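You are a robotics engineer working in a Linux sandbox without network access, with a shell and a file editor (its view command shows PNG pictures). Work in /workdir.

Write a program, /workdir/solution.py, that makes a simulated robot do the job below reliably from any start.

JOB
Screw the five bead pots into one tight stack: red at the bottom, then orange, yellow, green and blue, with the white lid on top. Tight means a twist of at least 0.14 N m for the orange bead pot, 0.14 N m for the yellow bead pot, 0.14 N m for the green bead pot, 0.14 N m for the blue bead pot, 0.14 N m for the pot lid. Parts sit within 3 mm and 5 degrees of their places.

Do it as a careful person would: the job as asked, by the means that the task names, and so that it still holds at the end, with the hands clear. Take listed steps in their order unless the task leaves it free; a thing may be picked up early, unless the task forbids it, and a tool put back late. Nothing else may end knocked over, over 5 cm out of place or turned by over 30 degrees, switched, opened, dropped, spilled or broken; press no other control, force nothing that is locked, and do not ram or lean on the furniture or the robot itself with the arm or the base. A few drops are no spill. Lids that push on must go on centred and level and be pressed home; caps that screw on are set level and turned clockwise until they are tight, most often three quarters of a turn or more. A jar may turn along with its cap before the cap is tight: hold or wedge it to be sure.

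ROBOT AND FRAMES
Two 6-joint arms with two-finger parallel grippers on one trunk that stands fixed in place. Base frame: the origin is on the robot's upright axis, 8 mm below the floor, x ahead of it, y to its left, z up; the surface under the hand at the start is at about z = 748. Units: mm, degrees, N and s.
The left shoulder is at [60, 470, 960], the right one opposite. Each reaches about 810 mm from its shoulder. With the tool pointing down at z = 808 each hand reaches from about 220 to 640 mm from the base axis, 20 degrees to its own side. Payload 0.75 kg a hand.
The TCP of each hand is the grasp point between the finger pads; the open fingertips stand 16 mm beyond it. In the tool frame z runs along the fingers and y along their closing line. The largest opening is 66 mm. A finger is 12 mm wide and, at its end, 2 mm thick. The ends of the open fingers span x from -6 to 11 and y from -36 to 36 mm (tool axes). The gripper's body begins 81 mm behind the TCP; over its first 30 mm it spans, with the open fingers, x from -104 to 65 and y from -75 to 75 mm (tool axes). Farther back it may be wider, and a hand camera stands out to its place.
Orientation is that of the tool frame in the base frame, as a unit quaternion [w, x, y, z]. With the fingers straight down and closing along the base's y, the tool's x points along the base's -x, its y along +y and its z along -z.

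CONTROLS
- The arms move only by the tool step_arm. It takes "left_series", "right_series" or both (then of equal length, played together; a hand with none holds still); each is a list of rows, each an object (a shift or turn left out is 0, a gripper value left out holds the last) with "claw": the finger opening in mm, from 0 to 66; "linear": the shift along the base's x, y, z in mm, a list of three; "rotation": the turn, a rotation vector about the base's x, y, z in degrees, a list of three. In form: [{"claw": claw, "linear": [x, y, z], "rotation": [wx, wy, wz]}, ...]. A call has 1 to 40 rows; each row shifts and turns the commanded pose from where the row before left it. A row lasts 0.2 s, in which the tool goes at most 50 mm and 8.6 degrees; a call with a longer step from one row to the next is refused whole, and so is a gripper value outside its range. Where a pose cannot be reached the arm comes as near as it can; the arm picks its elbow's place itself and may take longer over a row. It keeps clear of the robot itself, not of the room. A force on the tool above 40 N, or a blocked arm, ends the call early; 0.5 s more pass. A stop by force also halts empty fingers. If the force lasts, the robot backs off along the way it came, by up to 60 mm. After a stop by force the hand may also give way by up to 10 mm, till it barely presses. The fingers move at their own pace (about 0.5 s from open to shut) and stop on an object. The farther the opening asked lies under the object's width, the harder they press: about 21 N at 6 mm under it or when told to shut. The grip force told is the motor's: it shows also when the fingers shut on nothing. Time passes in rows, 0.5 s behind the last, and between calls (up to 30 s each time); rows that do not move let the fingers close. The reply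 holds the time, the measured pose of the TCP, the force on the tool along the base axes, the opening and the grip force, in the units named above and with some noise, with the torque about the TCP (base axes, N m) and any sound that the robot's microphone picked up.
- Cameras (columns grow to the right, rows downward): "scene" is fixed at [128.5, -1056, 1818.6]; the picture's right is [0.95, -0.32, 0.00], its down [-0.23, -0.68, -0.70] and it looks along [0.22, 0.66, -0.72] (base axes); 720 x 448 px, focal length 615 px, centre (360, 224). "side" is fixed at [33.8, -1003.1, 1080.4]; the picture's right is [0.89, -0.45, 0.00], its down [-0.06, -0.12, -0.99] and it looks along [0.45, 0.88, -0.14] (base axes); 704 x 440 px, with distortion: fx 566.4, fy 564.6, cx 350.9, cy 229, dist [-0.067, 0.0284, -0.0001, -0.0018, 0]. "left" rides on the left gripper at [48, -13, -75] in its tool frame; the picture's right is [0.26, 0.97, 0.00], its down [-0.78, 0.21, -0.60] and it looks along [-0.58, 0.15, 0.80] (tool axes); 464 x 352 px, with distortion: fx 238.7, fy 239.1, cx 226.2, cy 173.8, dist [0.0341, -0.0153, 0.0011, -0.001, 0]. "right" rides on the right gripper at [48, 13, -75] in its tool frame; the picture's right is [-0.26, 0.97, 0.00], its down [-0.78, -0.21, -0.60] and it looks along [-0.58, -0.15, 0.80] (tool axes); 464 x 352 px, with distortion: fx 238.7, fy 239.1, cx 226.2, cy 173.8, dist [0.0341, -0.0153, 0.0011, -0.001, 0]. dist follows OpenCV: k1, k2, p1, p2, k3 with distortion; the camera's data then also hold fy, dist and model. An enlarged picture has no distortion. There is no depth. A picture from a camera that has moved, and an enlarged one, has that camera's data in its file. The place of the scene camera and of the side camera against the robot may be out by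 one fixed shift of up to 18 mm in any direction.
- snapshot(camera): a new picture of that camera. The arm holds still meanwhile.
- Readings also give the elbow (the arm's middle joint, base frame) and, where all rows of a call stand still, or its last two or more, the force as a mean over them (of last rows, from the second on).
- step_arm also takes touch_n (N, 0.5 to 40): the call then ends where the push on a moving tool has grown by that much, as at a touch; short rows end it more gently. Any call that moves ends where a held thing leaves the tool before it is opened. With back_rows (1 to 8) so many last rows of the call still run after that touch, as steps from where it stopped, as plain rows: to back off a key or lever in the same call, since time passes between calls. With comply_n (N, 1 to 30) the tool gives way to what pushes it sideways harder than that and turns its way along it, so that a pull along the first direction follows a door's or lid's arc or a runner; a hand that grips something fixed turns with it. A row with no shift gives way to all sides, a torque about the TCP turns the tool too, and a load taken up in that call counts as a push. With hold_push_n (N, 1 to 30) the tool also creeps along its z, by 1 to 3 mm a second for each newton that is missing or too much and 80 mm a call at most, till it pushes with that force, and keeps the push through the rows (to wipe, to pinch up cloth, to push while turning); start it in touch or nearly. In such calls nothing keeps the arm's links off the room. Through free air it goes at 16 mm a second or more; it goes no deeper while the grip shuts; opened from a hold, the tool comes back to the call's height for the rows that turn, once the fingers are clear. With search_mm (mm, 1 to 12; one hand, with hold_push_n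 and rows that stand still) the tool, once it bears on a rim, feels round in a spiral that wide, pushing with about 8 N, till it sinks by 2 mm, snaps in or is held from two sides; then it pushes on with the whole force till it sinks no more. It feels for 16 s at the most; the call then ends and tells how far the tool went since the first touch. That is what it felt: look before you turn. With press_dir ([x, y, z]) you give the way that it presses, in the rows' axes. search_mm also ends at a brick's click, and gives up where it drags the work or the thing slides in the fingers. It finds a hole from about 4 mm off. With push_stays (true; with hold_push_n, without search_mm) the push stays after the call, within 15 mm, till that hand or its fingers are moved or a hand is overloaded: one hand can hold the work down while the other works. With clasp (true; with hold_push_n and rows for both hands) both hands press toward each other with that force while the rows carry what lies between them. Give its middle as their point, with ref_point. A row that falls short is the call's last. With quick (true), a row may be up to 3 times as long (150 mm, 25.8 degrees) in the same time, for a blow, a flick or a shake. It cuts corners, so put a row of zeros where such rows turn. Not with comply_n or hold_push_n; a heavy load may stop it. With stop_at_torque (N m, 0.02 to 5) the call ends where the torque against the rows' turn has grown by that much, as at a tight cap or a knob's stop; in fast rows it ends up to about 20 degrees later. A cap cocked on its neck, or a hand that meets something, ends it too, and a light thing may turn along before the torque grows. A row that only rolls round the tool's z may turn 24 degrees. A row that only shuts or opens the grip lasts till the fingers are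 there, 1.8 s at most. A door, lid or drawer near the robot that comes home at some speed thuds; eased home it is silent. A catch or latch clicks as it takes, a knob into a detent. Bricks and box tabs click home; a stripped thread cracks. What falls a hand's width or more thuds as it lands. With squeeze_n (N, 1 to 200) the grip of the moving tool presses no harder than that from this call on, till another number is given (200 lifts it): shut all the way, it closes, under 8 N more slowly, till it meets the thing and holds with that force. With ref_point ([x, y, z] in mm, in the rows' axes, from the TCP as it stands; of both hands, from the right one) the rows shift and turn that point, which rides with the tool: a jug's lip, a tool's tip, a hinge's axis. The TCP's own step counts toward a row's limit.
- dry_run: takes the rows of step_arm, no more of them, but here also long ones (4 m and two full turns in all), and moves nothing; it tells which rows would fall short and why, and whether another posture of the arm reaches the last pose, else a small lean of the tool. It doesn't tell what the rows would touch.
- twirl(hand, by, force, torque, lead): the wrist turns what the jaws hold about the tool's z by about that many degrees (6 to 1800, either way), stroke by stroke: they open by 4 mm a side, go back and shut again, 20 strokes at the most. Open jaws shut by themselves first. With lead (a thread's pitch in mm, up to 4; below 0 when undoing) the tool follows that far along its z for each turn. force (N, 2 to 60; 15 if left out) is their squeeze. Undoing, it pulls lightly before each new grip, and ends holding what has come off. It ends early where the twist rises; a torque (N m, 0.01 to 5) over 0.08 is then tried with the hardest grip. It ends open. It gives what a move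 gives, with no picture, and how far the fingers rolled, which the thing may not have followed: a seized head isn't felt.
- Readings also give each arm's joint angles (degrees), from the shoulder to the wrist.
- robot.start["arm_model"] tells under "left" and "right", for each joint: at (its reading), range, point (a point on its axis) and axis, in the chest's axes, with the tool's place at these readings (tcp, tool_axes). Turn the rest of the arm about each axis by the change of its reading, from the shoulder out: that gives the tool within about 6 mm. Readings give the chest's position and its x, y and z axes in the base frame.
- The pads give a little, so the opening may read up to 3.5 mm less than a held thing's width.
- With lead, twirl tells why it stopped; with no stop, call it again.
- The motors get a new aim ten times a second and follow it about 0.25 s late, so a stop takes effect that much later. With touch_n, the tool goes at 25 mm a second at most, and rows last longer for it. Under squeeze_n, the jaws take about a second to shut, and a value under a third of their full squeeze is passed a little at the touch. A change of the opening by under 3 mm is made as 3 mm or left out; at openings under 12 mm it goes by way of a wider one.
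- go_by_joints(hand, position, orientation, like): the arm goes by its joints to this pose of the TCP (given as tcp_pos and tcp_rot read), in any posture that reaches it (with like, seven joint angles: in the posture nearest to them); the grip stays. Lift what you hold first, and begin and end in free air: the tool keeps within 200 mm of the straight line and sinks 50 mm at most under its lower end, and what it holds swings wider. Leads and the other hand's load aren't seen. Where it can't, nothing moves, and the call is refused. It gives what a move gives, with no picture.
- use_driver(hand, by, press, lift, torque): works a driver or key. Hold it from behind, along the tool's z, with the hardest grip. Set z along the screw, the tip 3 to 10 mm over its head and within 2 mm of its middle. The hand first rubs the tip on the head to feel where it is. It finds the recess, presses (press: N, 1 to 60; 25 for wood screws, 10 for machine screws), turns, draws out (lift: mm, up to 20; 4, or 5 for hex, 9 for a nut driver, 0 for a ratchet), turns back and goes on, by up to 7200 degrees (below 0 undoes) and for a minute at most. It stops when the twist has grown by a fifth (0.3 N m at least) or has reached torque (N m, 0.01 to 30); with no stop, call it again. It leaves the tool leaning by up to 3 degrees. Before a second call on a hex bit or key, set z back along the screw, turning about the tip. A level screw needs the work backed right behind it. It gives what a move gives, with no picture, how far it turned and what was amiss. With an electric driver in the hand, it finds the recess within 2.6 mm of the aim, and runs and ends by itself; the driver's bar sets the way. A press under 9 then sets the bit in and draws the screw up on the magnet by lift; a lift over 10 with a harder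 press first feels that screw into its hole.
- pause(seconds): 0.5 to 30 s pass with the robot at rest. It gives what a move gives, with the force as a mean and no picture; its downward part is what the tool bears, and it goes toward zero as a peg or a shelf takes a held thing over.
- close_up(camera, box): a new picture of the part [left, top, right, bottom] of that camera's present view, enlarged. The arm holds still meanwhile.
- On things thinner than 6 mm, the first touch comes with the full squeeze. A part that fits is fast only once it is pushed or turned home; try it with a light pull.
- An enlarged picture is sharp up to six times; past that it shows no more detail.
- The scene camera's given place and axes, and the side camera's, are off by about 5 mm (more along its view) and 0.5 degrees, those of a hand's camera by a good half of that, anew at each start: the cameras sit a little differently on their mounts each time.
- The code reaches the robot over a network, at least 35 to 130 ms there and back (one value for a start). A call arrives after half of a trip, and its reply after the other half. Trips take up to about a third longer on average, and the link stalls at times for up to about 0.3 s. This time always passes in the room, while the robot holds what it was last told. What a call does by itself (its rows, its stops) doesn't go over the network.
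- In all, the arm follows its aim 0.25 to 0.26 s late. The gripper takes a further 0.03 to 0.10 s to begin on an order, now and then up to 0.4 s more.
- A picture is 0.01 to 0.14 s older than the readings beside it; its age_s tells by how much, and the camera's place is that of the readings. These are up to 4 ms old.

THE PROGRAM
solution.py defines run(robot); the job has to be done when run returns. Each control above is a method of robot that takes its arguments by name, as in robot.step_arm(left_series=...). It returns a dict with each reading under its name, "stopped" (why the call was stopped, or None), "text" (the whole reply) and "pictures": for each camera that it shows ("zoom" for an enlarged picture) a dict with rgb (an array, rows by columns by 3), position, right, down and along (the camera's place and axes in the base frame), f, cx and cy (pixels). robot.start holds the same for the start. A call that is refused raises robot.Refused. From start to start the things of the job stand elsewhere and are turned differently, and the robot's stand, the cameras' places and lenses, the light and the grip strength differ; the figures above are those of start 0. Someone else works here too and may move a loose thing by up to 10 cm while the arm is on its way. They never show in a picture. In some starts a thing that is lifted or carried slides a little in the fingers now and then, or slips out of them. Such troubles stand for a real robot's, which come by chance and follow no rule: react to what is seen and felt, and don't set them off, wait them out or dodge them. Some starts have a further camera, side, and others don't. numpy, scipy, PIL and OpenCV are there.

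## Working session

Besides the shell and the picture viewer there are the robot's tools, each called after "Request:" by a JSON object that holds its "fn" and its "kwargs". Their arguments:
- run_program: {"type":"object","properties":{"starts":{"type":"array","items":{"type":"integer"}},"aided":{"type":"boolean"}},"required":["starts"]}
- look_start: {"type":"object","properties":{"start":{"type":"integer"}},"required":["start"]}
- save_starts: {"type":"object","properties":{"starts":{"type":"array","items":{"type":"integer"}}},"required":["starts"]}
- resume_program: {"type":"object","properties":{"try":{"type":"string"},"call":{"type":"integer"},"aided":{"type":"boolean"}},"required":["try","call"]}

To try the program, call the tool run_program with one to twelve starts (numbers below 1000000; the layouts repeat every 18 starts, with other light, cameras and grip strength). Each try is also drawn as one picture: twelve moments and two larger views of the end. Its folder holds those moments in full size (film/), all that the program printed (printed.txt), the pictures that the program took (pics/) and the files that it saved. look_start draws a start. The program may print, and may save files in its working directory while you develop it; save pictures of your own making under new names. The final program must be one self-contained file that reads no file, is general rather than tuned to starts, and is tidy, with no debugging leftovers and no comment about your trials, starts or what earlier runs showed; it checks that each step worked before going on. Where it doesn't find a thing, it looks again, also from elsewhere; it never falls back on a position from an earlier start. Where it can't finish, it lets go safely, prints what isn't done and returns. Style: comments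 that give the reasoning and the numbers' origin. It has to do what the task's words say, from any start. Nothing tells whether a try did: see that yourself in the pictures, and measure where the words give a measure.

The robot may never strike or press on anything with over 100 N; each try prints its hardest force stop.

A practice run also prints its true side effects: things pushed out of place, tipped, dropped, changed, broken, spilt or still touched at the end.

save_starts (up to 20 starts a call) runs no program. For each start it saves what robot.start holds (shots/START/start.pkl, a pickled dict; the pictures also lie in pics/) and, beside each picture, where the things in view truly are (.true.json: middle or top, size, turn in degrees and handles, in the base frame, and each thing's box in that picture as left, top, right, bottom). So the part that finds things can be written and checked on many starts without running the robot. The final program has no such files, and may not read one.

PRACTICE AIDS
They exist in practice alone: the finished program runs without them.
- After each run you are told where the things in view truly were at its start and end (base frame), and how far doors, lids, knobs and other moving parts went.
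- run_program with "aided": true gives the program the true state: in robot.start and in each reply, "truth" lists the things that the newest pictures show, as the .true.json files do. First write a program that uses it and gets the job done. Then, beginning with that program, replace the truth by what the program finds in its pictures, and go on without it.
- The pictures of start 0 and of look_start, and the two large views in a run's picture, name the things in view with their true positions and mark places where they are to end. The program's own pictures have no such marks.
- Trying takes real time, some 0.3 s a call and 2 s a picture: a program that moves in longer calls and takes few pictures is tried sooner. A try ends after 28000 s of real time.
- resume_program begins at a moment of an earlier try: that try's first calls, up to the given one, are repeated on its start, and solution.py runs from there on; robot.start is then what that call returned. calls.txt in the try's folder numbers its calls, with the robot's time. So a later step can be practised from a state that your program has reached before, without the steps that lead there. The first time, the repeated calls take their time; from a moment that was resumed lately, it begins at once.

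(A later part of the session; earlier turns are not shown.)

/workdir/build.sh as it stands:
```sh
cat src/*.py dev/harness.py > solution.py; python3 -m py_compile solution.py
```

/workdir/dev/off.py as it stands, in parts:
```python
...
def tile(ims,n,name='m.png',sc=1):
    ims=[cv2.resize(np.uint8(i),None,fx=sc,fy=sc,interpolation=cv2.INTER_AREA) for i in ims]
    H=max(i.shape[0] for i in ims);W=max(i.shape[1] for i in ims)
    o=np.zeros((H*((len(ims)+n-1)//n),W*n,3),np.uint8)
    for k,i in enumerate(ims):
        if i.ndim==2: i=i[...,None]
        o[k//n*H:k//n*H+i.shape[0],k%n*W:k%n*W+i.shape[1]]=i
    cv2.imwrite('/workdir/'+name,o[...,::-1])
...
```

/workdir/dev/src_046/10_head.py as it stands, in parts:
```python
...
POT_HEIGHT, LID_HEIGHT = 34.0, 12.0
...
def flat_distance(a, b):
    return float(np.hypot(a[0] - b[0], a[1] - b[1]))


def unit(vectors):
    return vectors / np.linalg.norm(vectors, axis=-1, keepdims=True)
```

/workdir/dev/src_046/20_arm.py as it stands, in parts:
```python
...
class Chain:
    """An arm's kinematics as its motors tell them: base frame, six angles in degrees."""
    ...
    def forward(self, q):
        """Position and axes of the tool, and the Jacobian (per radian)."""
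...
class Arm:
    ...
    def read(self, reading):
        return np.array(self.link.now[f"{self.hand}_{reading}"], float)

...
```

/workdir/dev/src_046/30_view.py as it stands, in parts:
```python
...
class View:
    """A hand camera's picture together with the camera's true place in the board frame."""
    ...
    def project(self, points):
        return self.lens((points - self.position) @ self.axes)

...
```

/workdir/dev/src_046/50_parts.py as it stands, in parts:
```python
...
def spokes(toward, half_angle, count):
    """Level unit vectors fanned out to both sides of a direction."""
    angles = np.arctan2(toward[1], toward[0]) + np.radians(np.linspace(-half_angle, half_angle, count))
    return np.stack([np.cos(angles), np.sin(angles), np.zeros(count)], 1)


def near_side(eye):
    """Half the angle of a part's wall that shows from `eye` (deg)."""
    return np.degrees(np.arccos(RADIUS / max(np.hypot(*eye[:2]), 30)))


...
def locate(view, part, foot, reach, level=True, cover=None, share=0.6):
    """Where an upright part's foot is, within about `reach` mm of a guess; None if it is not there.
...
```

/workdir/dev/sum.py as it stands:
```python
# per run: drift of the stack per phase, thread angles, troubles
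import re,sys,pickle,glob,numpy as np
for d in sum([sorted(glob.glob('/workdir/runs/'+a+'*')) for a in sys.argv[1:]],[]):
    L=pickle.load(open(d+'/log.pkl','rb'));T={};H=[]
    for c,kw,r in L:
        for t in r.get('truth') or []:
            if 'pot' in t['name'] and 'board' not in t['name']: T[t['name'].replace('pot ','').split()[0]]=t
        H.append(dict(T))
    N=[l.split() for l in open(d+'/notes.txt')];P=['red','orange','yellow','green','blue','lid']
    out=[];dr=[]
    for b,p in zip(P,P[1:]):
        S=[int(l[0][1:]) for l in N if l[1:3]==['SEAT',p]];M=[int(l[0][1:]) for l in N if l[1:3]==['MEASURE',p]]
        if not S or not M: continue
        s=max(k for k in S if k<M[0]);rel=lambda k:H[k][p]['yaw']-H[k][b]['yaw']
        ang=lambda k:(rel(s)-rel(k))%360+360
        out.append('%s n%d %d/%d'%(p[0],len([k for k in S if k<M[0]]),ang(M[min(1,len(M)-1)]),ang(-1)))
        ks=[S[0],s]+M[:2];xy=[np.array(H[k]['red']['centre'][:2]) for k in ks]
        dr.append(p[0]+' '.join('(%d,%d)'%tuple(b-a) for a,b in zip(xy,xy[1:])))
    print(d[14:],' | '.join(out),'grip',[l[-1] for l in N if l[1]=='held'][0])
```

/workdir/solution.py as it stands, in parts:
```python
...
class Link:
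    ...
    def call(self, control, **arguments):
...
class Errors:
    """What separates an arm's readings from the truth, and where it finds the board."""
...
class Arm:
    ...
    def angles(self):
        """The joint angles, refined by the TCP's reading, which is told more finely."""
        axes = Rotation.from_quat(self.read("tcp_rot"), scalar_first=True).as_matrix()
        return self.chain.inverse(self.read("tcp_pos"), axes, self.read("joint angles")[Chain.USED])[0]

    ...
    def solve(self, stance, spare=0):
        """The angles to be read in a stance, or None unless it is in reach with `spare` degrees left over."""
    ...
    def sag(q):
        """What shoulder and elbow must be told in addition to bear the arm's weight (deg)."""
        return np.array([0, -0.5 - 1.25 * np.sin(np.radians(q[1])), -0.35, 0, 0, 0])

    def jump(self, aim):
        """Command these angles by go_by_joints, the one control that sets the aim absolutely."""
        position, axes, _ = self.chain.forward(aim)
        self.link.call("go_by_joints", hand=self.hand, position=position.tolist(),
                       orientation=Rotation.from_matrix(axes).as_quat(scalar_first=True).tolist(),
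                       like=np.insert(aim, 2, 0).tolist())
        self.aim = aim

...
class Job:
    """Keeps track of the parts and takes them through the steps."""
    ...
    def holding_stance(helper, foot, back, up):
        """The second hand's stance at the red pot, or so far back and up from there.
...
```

```bash
cd /workdir; python3 dev/sum.py 046; for s in 40 41 42; do echo == $s; grep -v '^#[0-9]* roll' runs/046_start$s/notes.txt | grep -B5 -A4 -m1 TROUBLE | cut -c1-200; done; echo == 20; grep -v '^#[0-9]* roll' runs/046_start20/notes.txt | grep -n 'lid' | cut -c1-160 | head -70
```

```text
046_start0 o n2 527/540 | y n2 521/539 | g n2 524/540 | b n2 522/541 | l n2 482/540 grip 20.8
046_start14 o n2 529/541 | y n2 525/539 | g n2 519/541 | b n2 522/540 | l n2 483/540 grip 22.0
046_start20 o n2 521/541 | y n2 527/540 | g n2 528/541 | b n2 528/540 | l n2 425/540 grip 32.7
046_start27 o n1 550/563 | y n2 528/540 | g n2 528/540 | b n2 528/540 | l n2 491/540 grip 33.0
046_start28 o n2 527/541 | y n2 522/539 | g n2 523/540 | b n2 523/539 | l n2 475/539 grip 24.9
046_start36 o n2 520/541 | y n2 525/540 | g n2 520/540 | b n2 520/540 | l n2 493/539 grip 26.2
046_start37 o n2 525/540 | y n2 528/541 | g n2 527/540 | b n2 528/540 | l n2 483/540 grip 32.8
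046_start38 o n2 525/540 | y n2 526/540 | g n2 524/540 | b n2 523/540 | l n2 491/539 grip 26.3
046_start39 o n2 520/540 | y n2 477/540 | g n2 526/540 | b n2 527/540 | l n2 473/540 grip 32.1
046_start40 o n2 526/540 | y n2 528/540 | g n2 526/540 | b n2 527/539 | l n2 490/539 grip 33.0
046_start41 o n2 526/527 | y n2 525/526 | g n2 526/526 | b n2 526/525 | l n2 490/490 grip 27.5
046_start42 o n2 436/539 | y n2 529/540 | g n2 528/541 | b n2 525/540 | l n2 474/540 grip 32.9
== 40
#1035 MEASURE lid [ 0.  0. 28.] [-0.1  0.2  0. ] | lid 323 -3 897 y-142 t1 | blu 324 -3 879 y-159 t1 | red 324 -2 767 y153 t1
#1044 settle 1 [-0.4 -0.7 -0.8] [-0.  -0.2]
#1057 loc lid [-192.2  -12.   133. ] 0.97
#1057 loc blue [-191.8  -12.   105. ] 0.80
#1057 MEASURE lid [ 0.   0.  28.1] [-0.3 -0.   0. ] | lid 324 -3 897 y-142 t1 | blu 324 -3 879 y-159 t1 | red 325 -2 767 y153 t1
#1063 TROUBLE go_by_joints was refused: it found no way there; nothing moved
#1063 pick lid right 0 0
#1070 loc lid [-190.3  -11.   133. ] 0.91
#1084 settle 4 [-0.4 -0.1  0.3] [-0.2  0. ]
#1086 loc lid [-190.1  -10.8  132.5] 0.95
== 41
#747 loc blue [-211.9   33.3  103.5] 0.80
#747 SEAT lid [ 0.1 -0.1  0. ] [-0.2  0.1 30.7] | lid 325 16 883 y135 t0 | blu 325 16 864 y26 t0
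#755 loc lid [-212.3   30.6  132.4] 0.89
#755 loc blue [-212.3   30.8  103.5] 0.81
#755 MEASURE lid [ 0.   0.  28.9] [ 0.  -0.2  0. ] | lid 324 13 882 y-65 t0 | blu 324 13 864 y21 t0 | red 324 13 751 y90 t0
#761 TROUBLE go_by_joints was refused: it found no way there; nothing moved
#761 pick lid left 0 0
#765 TROUBLE step_arm was refused: row 2 steps farther than a row can; nothing moved
#765 pick lid left 0 0
#765 TROUBLE step_arm was refused: row 1 steps farther than a row can; nothing moved
== 42
#848 loc blue [-206.8    2.2  104.2] 0.83
#848 SEAT lid [-0.4  0.1  0. ] [-0.5  0.1 30.1] | lid 317 -11 886 y139 t0 | blu 317 -11 866 y117 t0
#856 loc lid [-206.2    2.1  132.5] 0.95
#856 loc blue [-206.7    2.2  104.2] 0.85
#856 MEASURE lid [ 0.   0.  28.4] [ 0.4 -0.1  0. ] | lid 317 -11 884 y-61 t0 | blu 317 -11 866 y115 t0 | red 317 -11 753 y114 t0
#862 TROUBLE go_by_joints was refused: it found no way there; nothing moved
#862 pick lid right 0 0
#869 loc lid [-206.3    2.3  132.5] 0.78
#875 settle 0 [ 0.4  0.8 -0.1] [-0.   0.1]
#877 loc lid [-208.     1.4  134.8] 0.95
== 20
126:#660 pick lid right 0 20
127:#669 loc lid [ 66. -73.   0.] 0.59
128:#670 sight lid [ 62. -76.   0.] -130.81
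129:#670 pick lid right 0 25
130:#677 loc lid [ 71.6 -69.1   0. ] 0.50
131:#682 sight lid [ 58. -74.   0.] -151.25
132:#682 pick lid right 0 25
133:#687 loc lid [ 71.6 -69.    0. ] 0.45
134:#687 TROUBLE the lid does not lie flat
135:#687 pick lid right 0 25
136:#692 loc lid [ 71.6 -68.7   0. ] 0.47
137:#693 sight lid [ 65.6 -72.8   0. ] 5.44
138:#693 pick lid right 0 25
139:#700 loc lid [ 73.3 -65.8   0. ] 0.58
140:#705 sight lid [ 58. -74.   0.] -150.82
141:#705 pick lid right 0 25
142:#710 loc lid [ 71.4 -69.1   0. ] 0.45
143:#710 TROUBLE the lid does not lie flat
144:#715 sight lid [ 58. -74.   0.] -157.46
145:#715 pick lid right 0 25
146:#720 loc lid [ 72.7 -68.7   0. ] 0.50
147:#721 sight lid [ 65.3 -72.    0. ] -9.38
148:#721 pick lid right 0 25
149:#728 loc lid [ 72.9 -65.2   0. ] 0.59
150:#733 sight lid [ 58. -74.   0.] -154.74
151:#733 pick lid right 0 25
152:#738 loc lid [ 71.2 -68.9   0. ] 0.47
153:#738 TROUBLE the lid does not lie flat
154:#738 pick lid right 0 25
155:#743 loc lid [ 72.  -68.6   0. ] 0.48
156:#744 sight lid [ 65.3 -72.    0. ] -170.71
157:#744 pick lid right 0 25
158:#751 loc lid [ 74.1 -66.9   0. ] 0.62
160:#779 loc lid [ -11.9 -146.7   10.1] 0.59
161:#779 TROUBLE the lid has slipped
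162:#794 sight lid [ -25.6 -155.2    0. ] -149.45
165:#799 pick lid right 0 0
166:#806 loc lid [ -21.5 -152.8    0. ] 0.73
168:#824 loc lid [-206.9 -194.5   16.9] 0.98
169:#824 held lid [ 5.2 -0.1 16.3] 48.4 32.8
170:#830 loc lid [-204.2  -26.7  159. ] 0.97
171:#830 held lid [ 5.3 -0.1 15.8] 48.4 33.1
173:#830 SEAT lid [-0.6  0.   0. ] [ 3.1  1.1 56.2] | lid 312 4 920 y90 t2 | blu 309 3 875 y-157 t0
175:#841 loc lid [-207.4  -28.7  135.9] 0.97
176:#841 held lid [ 5.5 -0.5 16.1] 48.4 32.9
178:#841 SEAT lid [-0.3 -1.1  0. ] [ 0.2  0.1 33.1] | lid 308 3 897 y90 t1 | blu 308 2 875 y-156 t1
179:#849 loc lid [-215.7  -24.8  133.8] 0.98
181:#849 MEASURE lid [ 0.  0. 31.] [-0.4  0.2  0. ] | lid 300 6 895 y131 t0 | blu 300 6 875 y117 t0 | red 300 6 762 y-50 t0
183:#866 loc lid [-216.   -26.4  133.4] 0.98
184:#866 held lid [-0.6  0.1 22. ] 48.4 33.0
185:#867 loc lid [-216.   -26.4  133.4] 0.98
186:#867 held lid [-0.6  0.  22. ] 48.4 33.0
188:#867 SEAT lid [-0.5 -1.3  0. ] [-0.3 -0.2 30.5] | lid 300 5 895 y131 t0 | blu 300 5 875 y117 t0
189:#875 loc lid [-214.8  -25.3  132. ] 0.98
191:#875 MEASURE lid [ 0.   0.  29.2] [-0.2 -0.2  0. ] | lid 300 6 893 y-69 t0 | blu 300 6 875 y110 t0 | red 300 6 762 y-57 t0
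198:#904 holding 48.4 [0.7 0.1 0.5] | red 300 6 762 y-57 t0 | ora 300 6 790 y-15 t0 | yel 300 6 818 y-24 t0 | gre 300 6 847 y62 t0 | blu 300 6 875 y110 t0 | lid
199:#905 loc lid [-215.5  -24.3  132. ] 1.00
201:#905 MEASURE lid [ 0.   0.  29.2] [-0.3  0.1  0. ] | lid 300 6 893 y-69 t0 | blu 300 6 875 y110 t0 | red 300 6 762 y-57 t0
203:#953 loc lid [-216.   -24.9  131.2] 1.00
205:#953 MEASURE lid [ 0.   0.  28.4] [-0.3  0.4  0. ] | lid 300 5 893 y-119 t0 | blu 300 5 875 y110 t0 | red 300 5 762 y-57 t0
207:#1009 loc lid [-216.3  -25.7  131.2] 1.00
209:#1009 MEASURE lid [ 0.   0.  28.4] [-0.3  0.2  0. ] | lid 299 5 892 y-177 t0 | blu 299 5 875 y105 t0 | red 299 5 762 y-57 t0
211:#1145 loc lid [-216.5  -25.1  130.7] 1.00
213:#1145 MEASURE lid [ 0.   0.  27.9] [-0.2  0.3  0. ] | lid 299 5 892 y125 t0 | blu 299 5 874 y59 t0 | red 299 5 762 y-57 t0
215:#1165 loc lid [-216.8  -24.7  130.9] 1.00
217:#1165 MEASURE lid [ 0.   0.  28.1] [-0.3  0.1  0. ] | lid 299 6 892 y125 t0 | blu 299 6 875 y59 t0 | red 299 5 762 y-57 t0
219:#1191 loc lid [-216.8  -25.1  130.9] 1.00
221:#1191 MEASURE lid [ 0.   0.  28.1] [-0.4 -0.1  0. ] | lid 299 5 892 y125 t0 | blu 299 5 874 y59 t0 | red 299 5 762 y-57 t0
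222:#1199 loc lid [-216.9  -25.   130.9] 1.00
224:#1199 MEASURE lid [ 0.   0.  28.1] [-0.5 -0.1  0. ] | lid 299 5 892 y125 t0 | blu 299 5 874 y59 t0 | red 299 5 762 y-57 t0
```

```bash
cd /workdir && cat dev/locs.py; python3 dev/locs.py 0.9 046_start20:669,677,751,779,806,824
```

```text
exec(open('/workdir/dev/off.py').read())
ims=[]
for arg in sys.argv[2:]:
    run,ks=arg.split(':');LO=pickle.load(open(f'/workdir/runs/{run}/locs.pkl','rb'))
    for k in ks.split(','):
        S=[l for l in LO if l[0]==int(k)];im=S[0][2]['rgb'].copy()
        for l,c in zip(S,((255,0,255),(0,255,255),(255,255,0),(0,255,0))):
            v=View.__new__(View);v.__dict__.update(l[2])
            if l[3] is not None:
                for u in v.project(l[3]): cv2.circle(im,(int(round(u[0])),int(round(u[1]))),1,c,-1)
        cv2.putText(im,run[4:]+' '+k,(4,14),0,.45,(255,255,0));ims.append(cv2.resize(im,(464,352),interpolation=cv2.INTER_AREA))
tile(ims,min(len(ims),4),sc=float(sys.argv[1]))
```

View /workdir/m.png

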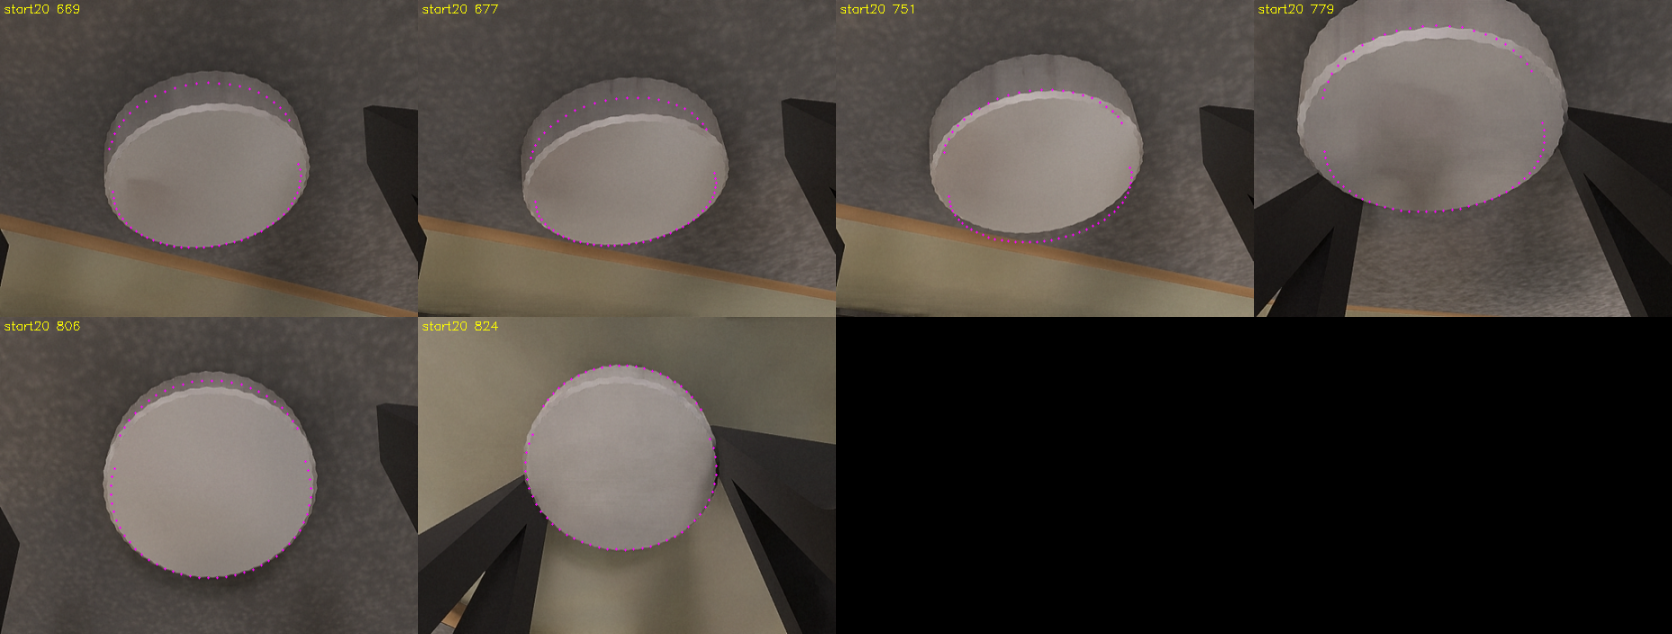

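```bash
cd /workdir && cat dev/lidall.py; cat dev/off.py; grep -h ' cal ' runs/046_start20/notes.txt; ls runs/*/locs.pkl | wc -l; nproc
```

```text
exec(open('/workdir/dev/off.py').read())
Q=[]
def note(*a,**k): Q.append((a[3],k['pts']))
def lid_outline(eye):
    top,bottom=spokes(-eye,180-near_side(eye),40),spokes(eye,0.9*near_side(eye),24)
    return np.concatenate([24*top+LID_HEIGHT*Z,25*bottom]),-0.8*np.concatenate([top,bottom])
rng=np.random.default_rng(0);R={};ims=[]
for d in sum([sorted(glob.glob('/workdir/runs/'+a+'*')) for a in sys.argv[1:]],[]):
    LO=pickle.load(open(d+'/locs.pkl','rb'))
    for k,a,vd,pts in LO:
        if a[1]!='lid': continue
        v=View.__new__(View);v.__dict__.update(vd);v.rgb=np.float32(v.rgb)
        held=((a[2]-v.tcp)@v.tool)[2]<40
        kind=('held' if held else 'free')+('_stack' if a[2][2]>100 else '_table' if a[2][0]<-110 else '_felt')
        g=a[2]+rng.normal(size=3)*[2,2,2*held]
        f=locate(v,'lid',g,7 if held else 12,level=not held,share=0)
        dd=np.linalg.norm(f-a[2]);R.setdefault(kind,[]).append((dd,a[3],Q[-1][0]))
        if dd>3 or Q[-1][0]<0.75:
            print(d[14:],k,kind,'%.1f %.2f %.2f'%R[kind][-1])
            im=np.uint8(v.rgb).copy()
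            for P,c in((pts,(0,255,255)),(Q[-1][1],(255,0,255))):
                for u in v.project(P): cv2.circle(im,(int(round(u[0])),int(round(u[1]))),1,c,-1)
            cv2.putText(im,'%s %d'%(d[14:],k),(4,14),0,.45,(255,0,0));ims.append(cv2.resize(im,(464,352),interpolation=cv2.INTER_AREA))
for k,r in R.items(): r=np.array(r);print(k,len(r),'d',np.percentile(r[:,0],[50,95]),'old',np.percentile(r[:,1],[0,5,50]),'new',np.percentile(r[:,2],[0,5,50]))
tile(ims[:12],4,sc=0.8)
import glob,pickle,time,sys
for f in sorted(glob.glob('/workdir/src/*.py')): exec(compile(open(f).read(),f,'exec'))
np.set_printoptions(precision=2,suppress=True,linewidth=200)
def qof(ch,last,h):
    return ch.inverse(np.array(last[h+'_tcp_pos']),Rotation.from_quat(last[h+'_tcp_rot'],scalar_first=True).as_matrix(),np.array(last[h+'_joint angles'])[Chain.USED])[0]
def tile(ims,n,name='m.png',sc=1):
    ims=[cv2.resize(np.uint8(i),None,fx=sc,fy=sc,interpolation=cv2.INTER_AREA) for i in ims]
    H=max(i.shape[0] for i in ims);W=max(i.shape[1] for i in ims)
    o=np.zeros((H*((len(ims)+n-1)//n),W*n,3),np.uint8)
    for k,i in enumerate(ims):
        if i.ndim==2: i=i[...,None]
        o[k//n*H:k//n*H+i.shape[0],k%n*W:k%n*W+i.shape[1]]=i
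    cv2.imwrite('/workdir/'+name,o[...,::-1])
def dots(im,uv,c=(255,0,255)):
    for u in uv.reshape(-1,2):
        x,y=int(round(u[0])),int(round(u[1]))
        if 0<=x<im.shape[1] and 0<=y<im.shape[0]: im[y,x]=c
    return im
import json,re,os
def load_views(run,calls):
    """Views of the given calls of a run, rebuilt from pics, log and the calibration notes."""
    d=f'/workdir/runs/{run}';L=pickle.load(open(d+'/log.pkl','rb'));E={}
    for l in open(d+'/notes.txt'):
        if ' cal ' in l:
            a,b=[np.array(s.split(),float) for s in re.findall(r'\[(.*?)\]',l)];E[l.split()[2]]=Errors(a,b)
    files=sorted([f for f in os.listdir(d+'/pics') if f.endswith('png') and not f.startswith('000')],key=lambda f:int(f.split('_')[0]))
    idx=[i for i,(c,kw,r) in enumerate(L) if c in('snapshot','close_up')];assert len(idx)==len(files),(len(idx),len(files))
    V=[];T={}
    for k in calls:
        f=d+'/pics/'+files[idx.index(k)];pic=json.load(open(f[:-3]+'json'));pic['rgb']=cv2.imread(f)[...,::-1]
        h=L[k][1]['camera'];last={}
        for c,kw,r in L[:k+1]:
            last.update(r)
            for t in r.get('truth') or []: T[t['name'].replace('pot ','').split()[0]]=t
        ch=Chain(L[0][2],h);V.append(View(pic,ch,qof(ch,last,h),E[h]))
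    return V,T
#51 cal left 677 0.16 0.00 [ -0.5   0.1   1.7   0.7   4.    0.1  -0.5  -0.3  -0.1  -0.1  -0.1  -0.1   0.1 509.6  13.6 756.2  -3.9] [-1.1 -3.4  2.4]
#102 cal right 702 0.22 0.01 [  0.    0.9   0.7  -1.7   0.5  -0.5   8.3  -0.8   0.   -0.1   0.1  -0.   -0.  513.6  22.  743.8  -2.8] [0.6 2.4 2.7]
93
2
```

```bash
cd /workdir && for s in 40:1058:1066 41:756:770 42:857:864; do IFS=: read a b c <<< "$s"; echo == $a; python3 - $a $b $c <<'EOF'
import pickle,sys,numpy as np
np.set_printoptions(precision=1,suppress=True,linewidth=250)
L=pickle.load(open(f'runs/046_start{sys.argv[1]}/log.pkl','rb'))
for i in range(int(sys.argv[2]),min(int(sys.argv[3]),len(L))):
    n,kw,r=L[i]
    print(i,n,kw.get('hand',[k for k in kw][:1]),r.get('left_tcp_pos'),r.get('left_joint angles'),r.get('right_tcp_pos'),r.get('right_joint angles'))
EOF
done; sed -n 760,770p runs/046_start41/calls.txt | cut -c1-400
```

```text
== 40
1058 step_arm ['left_series'] [315.1, -0.8, 773.4] [50.6, 42.5, 0.0, 109.3, -54.5, -38.5, 22.9] [335.4, -19.5, 958.1] [59.0, 38.7, 0.0, 51.3, -1.3, 91.8, -61.2]
1059 step_arm ['left_series'] [315.4, -0.9, 773.5] [50.6, 42.5, 0.0, 109.3, -54.4, -38.5, 22.7] [335.4, -19.5, 958.1] [59.0, 38.7, 0.0, 51.3, -1.3, 91.8, -61.2]
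1060 step_arm ['left_series'] [312.9, 42.9, 793.7] [46.3, 36.2, 0.0, 118.5, -56.8, -42.3, 21.2] [335.4, -19.5, 958.1] [59.0, 38.7, 0.0, 51.3, -1.3, 91.8, -61.2]
1061 go_by_joints left [312.9, 43.8, 792.9] [46.2, 36.2, 0.0, 118.5, -56.9, -42.1, 21.1] [335.4, -19.5, 958.1] [59.0, 38.7, 0.0, 51.3, -1.3, 91.8, -61.2]
1062 step_arm ['left_series'] [306.5, 148.5, 854.3] [32.5, 18.0, 0.0, 136.1, -72.0, -47.0, 25.1] [335.4, -19.5, 958.1] [59.0, 38.7, 0.0, 51.3, -1.3, 91.8, -61.2]
1063 go_by_joints left [305.5, 149.0, 853.7] [32.4, 17.9, 0.0, 136.1, -72.6, -46.9, 25.6] [335.4, -19.5, 958.1] [59.0, 38.7, 0.0, 51.3, -1.3, 91.8, -61.2]
1064 step_arm ['right_series'] [305.3, 149.2, 853.4] [32.4, 17.9, 0.0, 136.1, -72.7, -46.9, 25.6] [334.9, -20.5, 960.0] [59.0, 38.7, 0.0, 50.8, -1.3, 92.5, -61.2]
1065 go_by_joints right [305.3, 149.2, 853.4] [32.4, 17.9, 0.0, 136.1, -72.7, -46.9, 25.6] [335.4, -19.6, 959.9] [59.0, 38.7, 0.0, 50.9, -1.3, 92.2, -61.2]
== 41
756 step_arm ['right_series'] [286.1, 388.1, 979.3] [17.6, -22.2, 0.0, 128.0, 3.0, 71.4, -4.2] [314.6, 2.4, 942.9] [61.3, 41.1, 0.0, 49.7, 1.0, 90.7, 41.3]
757 go_by_joints right [286.1, 388.1, 979.3] [17.6, -22.2, 0.0, 128.0, 3.0, 71.4, -4.2] [315.3, 2.6, 942.9] [61.3, 41.1, 0.0, 49.7, 0.9, 90.6, 41.3]
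758 step_arm ['right_series'] [286.1, 388.1, 979.3] [17.6, -22.2, 0.0, 128.0, 3.0, 71.4, -4.2] [334.7, -4.1, 940.8] [59.2, 42.4, 0.0, 47.9, 0.8, 91.2, -56.8]
759 go_by_joints right [286.1, 388.1, 979.3] [17.6, -22.2, 0.0, 128.0, 3.0, 71.4, -4.2] [334.3, -5.1, 940.7] [59.2, 42.4, 0.0, 47.9, 0.8, 91.6, -56.9]
760 step_arm ['right_series'] [286.1, 388.1, 979.3] [17.6, -22.2, 0.0, 128.0, 3.0, 71.4, -4.2] [333.9, -4.5, 941.0] [59.2, 42.2, 0.0, 48.0, 0.9, 91.4, -56.9]
761 go_by_joints right [286.1, 388.1, 979.3] [17.6, -22.2, 0.0, 128.0, 3.0, 71.4, -4.2] [334.3, -4.4, 940.5] [59.2, 42.2, 0.0, 48.1, 0.8, 91.2, -56.9]
762 step_arm ['right_series'] [286.1, 388.1, 979.3] [17.6, -22.2, 0.0, 128.0, 3.0, 71.4, -4.2] [333.8, -4.2, 942.1] [59.2, 42.2, 0.0, 47.8, 1.0, 91.5, -56.9]
763 go_by_joints right [286.1, 388.1, 979.3] [17.6, -22.2, 0.0, 128.0, 3.0, 71.4, -4.2] [334.4, -3.8, 942.3] [59.2, 42.2, 0.0, 47.8, 0.9, 91.3, -56.9]
764 step_arm ['right_series'] [286.1, 388.1, 979.3] [17.6, -22.2, 0.0, 128.0, 3.0, 71.4, -4.2] [272.8, -398.4, 978.1] [17.8, -22.4, 0.0, 128.3, 0.8, 75.5, 1.3]
765 go_by_joints right [286.1, 388.1, 979.3] [17.6, -22.2, 0.0, 128.0, 3.0, 71.4, -4.2] [272.9, -398.8, 977.9] [17.6, -22.3, 0.0, 128.3, 1.0, 75.5, 1.3]
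766 step_arm ['left_series'] [286.1, 388.1, 979.3] [17.6, -22.2, 0.0, 128.0, 3.0, 71.4, -4.2] [272.9, -398.8, 977.9] [17.6, -22.3, 0.0, 128.3, 1.0, 75.5, 1.3]
767 step_arm ['right_series'] [286.1, 388.1, 979.3] [17.6, -22.2, 0.0, 128.0, 3.0, 71.4, -4.2] [272.9, -398.8, 977.9] [17.6, -22.3, 0.0, 128.3, 1.0, 75.5, 1.3]
== 42
857 step_arm ['right_series'] [284.1, 412.1, 979.4] [17.7, -21.6, 0.0, 127.5, -3.8, 74.8, -1.2] [304.5, -14.9, 943.3] [62.5, 34.3, 0.0, 61.7, -1.8, 84.0, 38.9]
858 go_by_joints right [284.1, 412.1, 979.4] [17.7, -21.6, 0.0, 127.5, -3.8, 74.8, -1.2] [304.4, -14.0, 943.1] [62.5, 34.3, 0.0, 61.7, -1.7, 83.8, 38.9]
859 step_arm ['right_series'] [284.1, 412.1, 979.4] [17.7, -21.6, 0.0, 127.5, -3.8, 74.8, -1.2] [326.3, -20.3, 944.2] [60.1, 35.5, 0.0, 59.5, -1.9, 84.8, -64.2]
860 go_by_joints right [284.1, 412.1, 979.4] [17.7, -21.6, 0.0, 127.5, -3.8, 74.8, -1.2] [325.8, -19.5, 942.6] [60.1, 35.7, 0.0, 59.4, -1.7, 84.7, -64.3]
861 step_arm ['right_series'] [284.1, 412.1, 979.4] [17.7, -21.6, 0.0, 127.5, -3.8, 74.8, -1.2] [325.4, -20.2, 946.7] [60.1, 35.1, 0.0, 59.6, -1.8, 84.7, -64.3]
862 go_by_joints right [284.1, 412.1, 979.3] [17.7, -21.6, 0.0, 127.5, -3.8, 74.8, -1.2] [325.7, -21.3, 945.2] [60.1, 35.1, 0.0, 59.9, -2.0, 84.6, -64.3]
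863 step_arm ['right_series'] [284.1, 412.1, 979.3] [17.7, -21.6, 0.0, 127.5, -3.8, 74.8, -1.2] [325.7, -20.9, 945.2] [60.1, 35.1, 0.0, 59.9, -1.9, 84.5, -64.3]
760 1025.8 s step_arm
761 1026.5 s go_by_joints
762 1027.7 s step_arm
763 1028.5 s go_by_joints
764 1035.5 s step_arm
765 1036.2 s go_by_joints
766 1037.5 s step_arm
767 1038.2 s step_arm
```

```bash
cd /workdir && cat > dev/swing.py <<'EOF'
exec(open('/workdir/dev/off.py').read())
np.set_printoptions(precision=0)
for d in sum([sorted(glob.glob('/workdir/runs/'+a+'*')) for a in sys.argv[1:]],[]):
    if not os.path.exists(d+'/log.pkl'): continue
    L=pickle.load(open(d+'/log.pkl','rb'));last={}
    for i,(c,kw,r) in enumerate(L):
        if c=='go_by_joints' and i>10:
            h=kw['hand'];a=np.array(last[h+'_joint angles'])[Chain.USED];b=np.array(r[h+'_joint angles'])[Chain.USED]
            if np.abs(a-b).max()>30:
                ch=Chain(L[0][2],h);P=np.array([ch.forward(q)[0] for q in np.linspace(a,b,21)])
                u=unit(P[-1]-P[0]);dev=np.linalg.norm((P-P[0])-np.outer((P-P[0])@u,u),axis=1).max()
                print(d[14:],i,h[0],a,b,'dt %.1f dev %.0f sink %.0f'%(r['t']-last['t'],dev,min(P[0,2],P[-1,2])-P[:,2].min()),[l[:80] for l in r['text'].split('\n') if not l.startswith(('left','right','chest','t:'))])
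        last.update(r)
EOF
python3 dev/swing.py 046 038 | cut -c1-230; python3 - <<'EOF'
import pickle
L=pickle.load(open('/workdir/runs/046_start41/log.pkl','rb'))
print(L[0][2]['arm_model']['left'])
EOF
grep -c REFUSED runs/046*/notes.txt | tr '\n' ' '
```

```text
046_start0 783 l [ 18. -22. 128.  -1.  74.  -0.] [ 28.  21. 131. -83. -50.  34.] dt 3.2 dev 164 sink 0 []
046_start0 1073 l [ 30.  22. 128. -83. -50.  36.] [ 18. -21. 128.  -1.  73.  -0.] dt 3.2 dev 165 sink 0 []
046_start14 970 l [ 18. -22. 128.  -1.  75.   0.] [ 31.  21. 131. -79. -48.  32.] dt 3.2 dev 160 sink 0 []
046_start14 1216 l [ 31.  22. 131. -79. -48.  31.] [ 18. -21. 128.  -1.  75.   1.] dt 3.1 dev 160 sink 0 []
046_start20 882 l [ 17. -22. 128.  -2.  74.  -4.] [ 28.  20. 134. -85. -52.  27.] dt 3.2 dev 166 sink 0 []
046_start20 1198 l [ 29.  20. 133. -85. -52.  27.] [ 18. -21. 127.  -2.  74.  -4.] dt 3.2 dev 166 sink 0 []
046_start27 834 l [ 18. -22. 127.  -2.  74.   1.] [ 28.  25. 125. -90. -52.  35.] dt 3.7 dev 178 sink 0 []
046_start27 1068 l [ 28.  26. 125. -90. -53.  34.] [ 18. -21. 127.  -2.  74.   1.] dt 3.2 dev 177 sink 0 []
046_start28 830 l [ 18. -22. 128.   2.  76.   3.] [ 30.  22. 133. -73. -47.  30.] dt 3.2 dev 153 sink 0 []
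046_start28 1122 l [ 30.  22. 133. -72. -47.  30.] [ 18. -22. 129.   2.  76.   2.] dt 3.2 dev 153 sink 0 []
046_start36 812 l [ 18. -22. 128.  -1.  73.  -0.] [ 30.  19. 134. -79. -49.  31.] dt 3.2 dev 158 sink 0 []
046_start36 1108 l [ 32.  20. 132. -79. -49.  33.] [ 18. -21. 129.  -1.  73.   0.] dt 3.2 dev 159 sink 0 []
046_start37 792 l [ 18. -22. 128.  -2.  74.   1.] [ 34.  20. 133. -73. -47.  30.] dt 3.1 dev 152 sink 0 []
046_start37 1032 l [ 35.  21. 133. -73. -47.  30.] [ 18. -22. 128.  -2.  74.   1.] dt 3.1 dev 152 sink 0 []
046_start38 813 l [ 18. -22. 128.  -2.  74.  -4.] [ 30.  21. 130. -86. -51.  29.] dt 3.3 dev 169 sink 0 []
046_start38 1065 l [ 30.  22. 129. -86. -52.  29.] [ 18. -21. 128.  -2.  74.  -4.] dt 3.3 dev 169 sink 0 []
046_start39 817 l [ 18. -22. 128.   2.  74.   0.] [ 26.  22. 127. -87. -53.  38.] dt 3.2 dev 173 sink 0 []
046_start39 1077 l [ 27.  23. 125. -87. -53.  39.] [ 18. -22. 129.   2.  73.   1.] dt 3.2 dev 174 sink 0 []
046_start40 880 l [ 18. -22. 128.  -2.  74.  -3.] [ 32.  18. 136. -72. -46.  26.] dt 3.2 dev 148 sink 0 []
046_start40 1193 l [ 32.  18. 137. -72. -47.  25.] [ 18. -22. 128.  -2.  74.  -2.] dt 3.1 dev 147 sink 0 []
046_start42 912 l [ 18. -22. 128.  -4.  75.  -1.] [ 35.  20. 136. -71. -46.  24.] dt 3.3 dev 148 sink 0 []
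046_start42 1080 l [ 35.  21. 135. -71. -46.  25.] [ 18. -21. 128.  -4.  74.  -1.] dt 3.2 dev 148 sink 0 []
038_start18 900 l [ 18. -23. 128.  -1.  74.   0.] [ 30.  20. 132. -80. -49.  33.] dt 3.2 dev 161 sink 0 []
038_start18 1074 l [ 32.  20. 130. -81. -48.  35.] [ 18. -22. 128.  -1.  73.  -0.] dt 3.2 dev 162 sink 0 []
038_start19 998 l [ 18. -22. 128.  -1.  74.   2.] [ 30.  19. 136. -77. -49.  30.] dt 3.2 dev 154 sink 0 []
038_start19 1170 l [ 30.  20. 135. -77. -49.  32.] [ 18. -22. 128.  -2.  73.   2.] dt 3.2 dev 154 sink 0 []
038_start20 989 l [ 18. -22. 128.  -2.  74.  -4.] [ 29.  22. 128. -87. -51.  30.] dt 3.2 dev 171 sink 0 []
038_start20 1191 l [ 28.  23. 128. -87. -52.  30.] [ 18. -21. 128.  -2.  74.  -4.] dt 3.2 dev 171 sink 0 []
038_start21 830 l [ 18. -22. 129.   2.  73.   0.] [ 25.  22. 127. -88. -54.  38.] dt 3.2 dev 174 sink 0 []
038_start21 1024 l [ 26.  23. 125. -89. -54.  40.] [ 18. -22. 130.   2.  73.   0.] dt 3.6 dev 176 sink 0 []
038_start22 937 l [ 18. -22. 128.  -2.  74.  -2.] [ 31.  18. 135. -75. -47.  28.] dt 3.1 dev 150 sink 0 []
038_start22 1077 l [ 31.  19. 134. -75. -47.  28.] [ 18. -21. 127.  -2.  74.  -3.] dt 3.2 dev 151 sink 0 []
038_start23 968 l [ 18. -22. 128.   3.  72.  -3.] [ 23.  22. 133. -81. -55.  26.] dt 3.3 dev 163 sink 0 []
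038_start23 1162 l [ 22.  23. 132. -82. -55.  26.] [ 18. -21. 128.   3.  72.  -3.] dt 3.3 dev 163 sink 0 []
{'at': [42.41, 14.95, 0.0, 82.01, 0.03, 84.35, 42.18], 'range': [[-175.0, 175.0], [-104.0, 70.0], [0.0, 0.0], [2.0, 178.0], [-175.0, 175.0], [-105.0, 126.0], [-175.0, 175.0]], 'point': [[60.0, 470.0, -48.0], [60.0, 470.0, 0.0], [60.0, 470.0, 0.0], [159.6, 379.0, 274.5], [306.2, 245.1, 250.3], [379.5, 178.2, 238.2], [377.7, 179.8, 133.4]], 'axis': [[0.0, 0.0, -1.0], [0.6744, 0.7384, 0.0], [0.0, 0.0, 0.0], [0.6744, 0.7384, 0.0], [-0.733, 0.6694, 0.1211], [0.6743, 0.7384, -0.0006], [0.0172, -0.0149, 0.9997]], 'slides': [False, False, False, False, False, False, False], 'tcp': [376.1, 181.2, 38.5], 'tool_axes': [[-0.9999, 0.003, 0.0164], [0.0032, 0.9999, 0.0148], [-0.0164, 0.0149, -0.9998]]}
runs/046_start0/notes.txt:11 runs/046_start14/notes.txt:0 runs/046_start20/notes.txt:0 runs/046_start27/notes.txt:0 runs/046_start28/notes.txt:13 runs/046_start36/notes.txt:0 runs/046_start37/notes.txt:0 runs/046_start38/notes.txt:0 runs/046_start39/notes.txt:0 runs/046_start40/notes.txt:0 runs/046_start41/notes.txt:0 runs/046_start42/notes.txt:0 
```

```bash
cd /workdir && grep -h ' cal ' runs/046_start41/notes.txt; grep -B2 -A1 REFUSED runs/046_start28/notes.txt | grep -v roll | cut -c1-150 | head -24; cat > dev/stub41.py <<'EOF'

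def _work(self):
    import re
    L,R=self.arms
    L.errors=Errors(np.array(CALL[0]),CALL[1])
    R.errors=Errors(np.array(CALR[0]),CALR[1])
    R.link.call("pause",seconds=0.5)
    foot=np.array([-212.3,30.8,-8])
    p,t,l=self.holding_stance(L,foot,150,80)
    q1=L.solve(np.r_[p,t,l]);q1=q1+L.sag(q1);q0=L.angles();q0=q0+L.sag(q0)
    print(q0,q1,L.chain.forward(q1)[0])
    def tr(q):
        try: L.jump(q);return 'ok'
        except Trouble as e: return str(e)[24:]
    for k in range(2):
        r=tr(q1);print('whole',r)
        if r=='ok': print('back',tr(q0))
    for q in np.linspace(q0,q1,21)[1:]:
        print(q,L.chain.forward(q)[0],tr(q))
    print('back',tr(q0))
Job.work=_work
EOF
python3 - <<'EOF' >> dev/stub41.py
import re
for l in open('/workdir/runs/046_start41/notes.txt'):
    if ' cal ' in l: print('CAL'+l.split()[2][0].upper(),'=',[[float(x) for x in s.split()] for s in re.findall(r'\[(.*?)\]',l)])
EOF
sh build.sh && cat dev/stub41.py >> solution.py
```

```text
#51 cal left 692 0.17 0.01 [  0.1  -0.4  -2.9   3.3   3.9   0.1  -0.8   0.   -0.    0.1   0.3  -0.1   0.  535.2 -12.4 743.6  -0.1] [1.7 0.9 1.4]
#102 cal right 689 0.15 0.01 [ -0.   -0.3  -1.   -1.   -1.3   0.1  -1.2  -0.7   0.1  -0.    0.1   0.3  -0.1 544.2 -25.  743.8  -1.3] [-1.9 -1.9  5.4]
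#845 loc blue [-196.4  -42.1  106.4] 0.85
#845 MEASURE lid [ 0.   0.  28.8] [-0.2  0.2  0. ] | lid 315 -11 881 y-67 t0 | blu 315 -11 863 y128 t0 | red 315 -11 750 y69 t0
#849 REFUSED
#851 REFUSED
#852 settle 0 [ 0.3 -0.2 -0.4] [ 0.1 -0.2]
--
#895 loc blue [-197.8  -42.7  106.4] 0.85
#895 MEASURE lid [ 0.   0.  28.4] [0.  0.2 0. ] | lid 314 -11 881 y-123 t0 | blu 314 -11 863 y122 t0 | red 315 -11 750 y69 t0
#899 REFUSED
#901 REFUSED
#902 settle 0 [-0.5  0.1 -0.7] [-0.1 -0. ]
--
#1005 loc blue [-200.   -44.6  106.4] 0.81
#1005 MEASURE lid [ 0.   0.  28.2] [0. 0. 0.] | lid 311 -13 881 y-180 t1 | blu 312 -13 863 y77 t1 | red 313 -12 750 y68 t1
#1009 REFUSED
#1011 REFUSED
#1013 REFUSED
#1014 settle 1 [ 0.4 -0.5 -0.5] [0.1 0.1]
--
#1069 loc blue [-200.2  -44.8  106.4] 0.78
#1069 MEASURE lid [ 0.   0.  28.1] [-0.1  0.2  0. ] | lid 311 -13 880 y166 t1 | blu 311 -13 863 y65 t1 | red 312 -12 750 y68 t1
#1073 REFUSED
#1075 REFUSED
#1077 REFUSED
```

Request:
{"fn": "resume_program", "kwargs": {"try": "046_start41", "call": 761}}

```text
start 41: the program ran to its end; ended at 1063 s after 28 calls; force stops 0; side effects: none; picture: runs/047_start41/film.png
truly, at the start (base frame, mm): red bead pot middle [536.0, -22.0, 759.0], turned -91.0 degrees; orange bead pot middle [572.0, -222.0, 759.0], turned -91.0 degrees; yellow bead pot middle [508.0, 99.0, 759.0], turned -91.0 degrees; green bead pot middle [503.0, -141.0, 759.0], turned -91.0 degrees; blue bead pot middle [579.0, 177.0, 759.0], turned -91.0 degrees; pot lid middle [594.0, -98.0, 748.0], turned -91.0 degrees; bead pot board middle [536.0, -22.0, 738.0], turned -91.0 degrees
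truly, at the end (base frame, mm): red bead pot middle [324.0, 13.0, 751.0], turned 90.0 degrees; orange bead pot middle [324.0, 13.0, 779.0], turned 98.0 degrees; yellow bead pot middle [324.0, 13.0, 807.0], turned 95.0 degrees; green bead pot middle [324.0, 13.0, 836.0], turned 177.0 degrees; blue bead pot middle [324.0, 13.0, 864.0], turned 21.0 degrees; pot lid middle [324.0, 13.0, 882.0], turned -65.0 degrees; bead pot board middle [536.0, -22.0, 738.0], turned -91.0 degrees
[ 17.7 -22.3 127.8   2.9  71.2  -4.1] [ 25.2  21.1 133.3 -78.3 -55.   24.3] [328.8 166.3 859.1]
whole ok
back ok
whole ok
back ok
[ 18.1 -20.1 128.   -1.2  64.9  -2.7] [311.2 392.1 972. ] ok
[ 18.5 -18.  128.3  -5.2  58.6  -1.2] [334.2 395.1 964.3] ok
[ 18.8 -15.8 128.6  -9.3  52.3   0.2] [356.3 396.1 957.7] ok
[ 19.2 -13.6 128.9 -13.4  46.    1.6] [377.3 394.8 952.2] ok
[ 19.6 -11.5 129.2 -17.4  39.7   3. ] [396.9 390.8 947.5] ok
[ 20.   -9.3 129.4 -21.5  33.4   4.4] [414.7 384.1 943.1] ok
[ 20.3  -7.1 129.7 -25.5  27.    5.9] [430.3 374.6 938.8] ok
[ 20.7  -4.9 130.  -29.6  20.7   7.3] [443.5 362.5 934.4] ok
[ 21.1  -2.8 130.3 -33.6  14.4   8.7] [453.7 347.9 929.6] ok
[ 21.5  -0.6 130.5 -37.7   8.1  10.1] [460.7 331.1 924.2] ok
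[ 21.9   1.6 130.8 -41.8   1.8  11.5] [464.1 312.7 918.2] ok
[ 22.2   3.8 131.1 -45.8  -4.5  12.9] [463.7 293.  911.6] ok
[ 22.6   5.9 131.4 -49.9 -10.8  14.4] [459.4 272.8 904.4] ok
[ 23.    8.1 131.6 -53.9 -17.1  15.8] [451.1 252.7 896.7] ok
[ 23.4  10.3 131.9 -58.  -23.4  17.2] [438.8 233.2 889. ] ok
[ 23.7  12.4 132.2 -62.  -29.8  18.6] [422.7 215.  881.3] ok
[ 24.1  14.6 132.5 -66.1 -36.1  20. ] [403.2 198.8 874.1] ok
[ 24.5  16.8 132.7 -70.2 -42.4  21.5] [380.6 184.9 867.8] ok
[ 24.9  19.  133.  -74.2 -48.7  22.9] [355.6 174.  862.6] ok
[ 25.2  21.1 133.3 -78.3 -55.   24.3] [328.8 166.3 859.1] ok
back ok
Not done: red pot, orange pot, yellow pot, green pot, blue pot, lid, and the last tightening of all threads.
```

```bash
cd /workdir && cat > dev/lidgr.py <<'EOF'
exec(open('/workdir/dev/off.py').read())
Q=[]
def note(*a,**k): Q.append((a[3],k['pts']))
sil=lid_outline
def full(eye):
    top,bottom=spokes(-eye,177,60),spokes(eye,0.9*near_side(eye),24)
    return np.concatenate([24*top+LID_HEIGHT*Z,25*bottom]),-0.8*np.concatenate([top,bottom])
rng=np.random.default_rng(0);R=[];ims=[]
for d in sum([sorted(glob.glob('/workdir/runs/'+a+'*')) for a in sys.argv[1:]],[]):
    if not os.path.exists(d+'/locs.pkl'): continue
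    LO=pickle.load(open(d+'/locs.pkl','rb'))
    for k,a,vd,pts in LO:
        if a[1]!='lid' or a[2][2]>100: continue
        v=View.__new__(View);v.__dict__.update(vd);v.rgb=np.float32(v.rgb)
        if ((a[2]-v.tcp)@v.tool)[2]<40 or a[3]<0.4: continue
        g=a[2]+rng.normal(size=3)*[3,3,0];row=[];P=[]
        for lid_outline,level in((sil,True),(sil,False),(full,False)):
            f=locate(v,'lid',g,12,level=level,share=0);row+=[Q[-1][0],flat_distance(f,a[2]),f[2]-a[2][2]];P.append(Q[-1][1])
        R.append(row)
        if min(row[0],row[3])<0.85 or abs(row[5])>3:
            print(d[14:],k,np.array(row))
            im=np.uint8(v.rgb).copy()
            for p,c in((P[1],(255,0,255)),):
                for u in v.project(p): cv2.circle(im,(int(round(u[0])),int(round(u[1]))),1,c,-1)
            cv2.putText(im,'%s %d'%(d[14:],k),(4,14),0,.45,(255,0,0));ims.append(cv2.resize(im,(464,352),interpolation=cv2.INTER_AREA))
print(len(R));print(np.percentile(R,[0,5,50,95,100],axis=0))
tile(ims[:24],6,sc=0.55)
EOF
python3 dev/lidgr.py 035 036 037 038 040 046
```

```text
037_start2 1564 [ 0.69  1.39  0.    0.95 12.11  3.72  0.86 11.81  3.6 ]
037_start2 1672 [ 0.67  1.12  0.    0.97 13.59  3.96  0.87 13.5   3.92]
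037_start2 1780 [ 0.67  1.08  0.    0.88 11.18  3.34  0.88 13.88  4.04]
037_start2 1888 [0.73 6.58 0.   0.95 8.44 3.87 0.94 8.53 3.91]
037_start2 1940 [  0.69   6.87   0.     0.91   6.56 -19.05   0.76   2.19  -7.26]
037_start2 1988 [  0.56   0.55   0.     0.94   5.43 -18.12   0.83   1.78  -7.58]
046_start20 669 [ 0.62  0.02  0.    1.    6.87  4.68  0.83 11.49  7.72]
046_start20 677 [ 0.52  0.33  0.    1.   13.09  7.32  0.77 18.49 10.19]
046_start20 687 [ 0.55  5.81  0.    1.   13.21  7.46  0.94 13.43  7.54]
046_start20 692 [ 0.59  5.66  0.    1.   13.3   7.42  0.94 13.66  7.52]
046_start20 700 [ 0.66  0.59  0.    1.   16.64  6.62  0.92 16.86  6.7 ]
046_start20 710 [ 0.56  7.92  0.    1.   12.94  7.26  0.93 13.21  7.27]
046_start20 720 [ 0.52  0.14  0.    1.   13.75  7.7   0.92 14.28  7.94]
046_start20 728 [ 0.62  0.22  0.    1.   16.76  6.57  0.92 16.97  6.65]
046_start20 738 [ 0.56  5.75  0.    1.   12.87  7.31  0.94 13.09  7.39]
046_start20 743 [ 0.48  0.15  0.    1.   13.82  7.64  0.93 14.04  7.72]
046_start20 751 [ 0.62  0.32  0.    1.   16.31  6.76  0.9  16.44  6.77]
046_start20 806 [0.72 0.05 0.   1.   3.31 3.99 0.87 3.48 4.16]
70
[[  0.48   0.     0.     0.88   0.04 -19.05   0.76   0.03  -7.58]
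 [  0.55   0.03   0.     0.95   0.15  -0.66   0.78   0.18  -0.73]
 [  0.98   0.66   0.     1.     0.61   0.65   0.87   1.79   2.48]
 [  1.     5.78   0.     1.    13.79   7.38   0.94  15.47   7.64]
 [  1.     7.92   0.     1.    16.76   7.7    0.95  18.49  10.19]]
```

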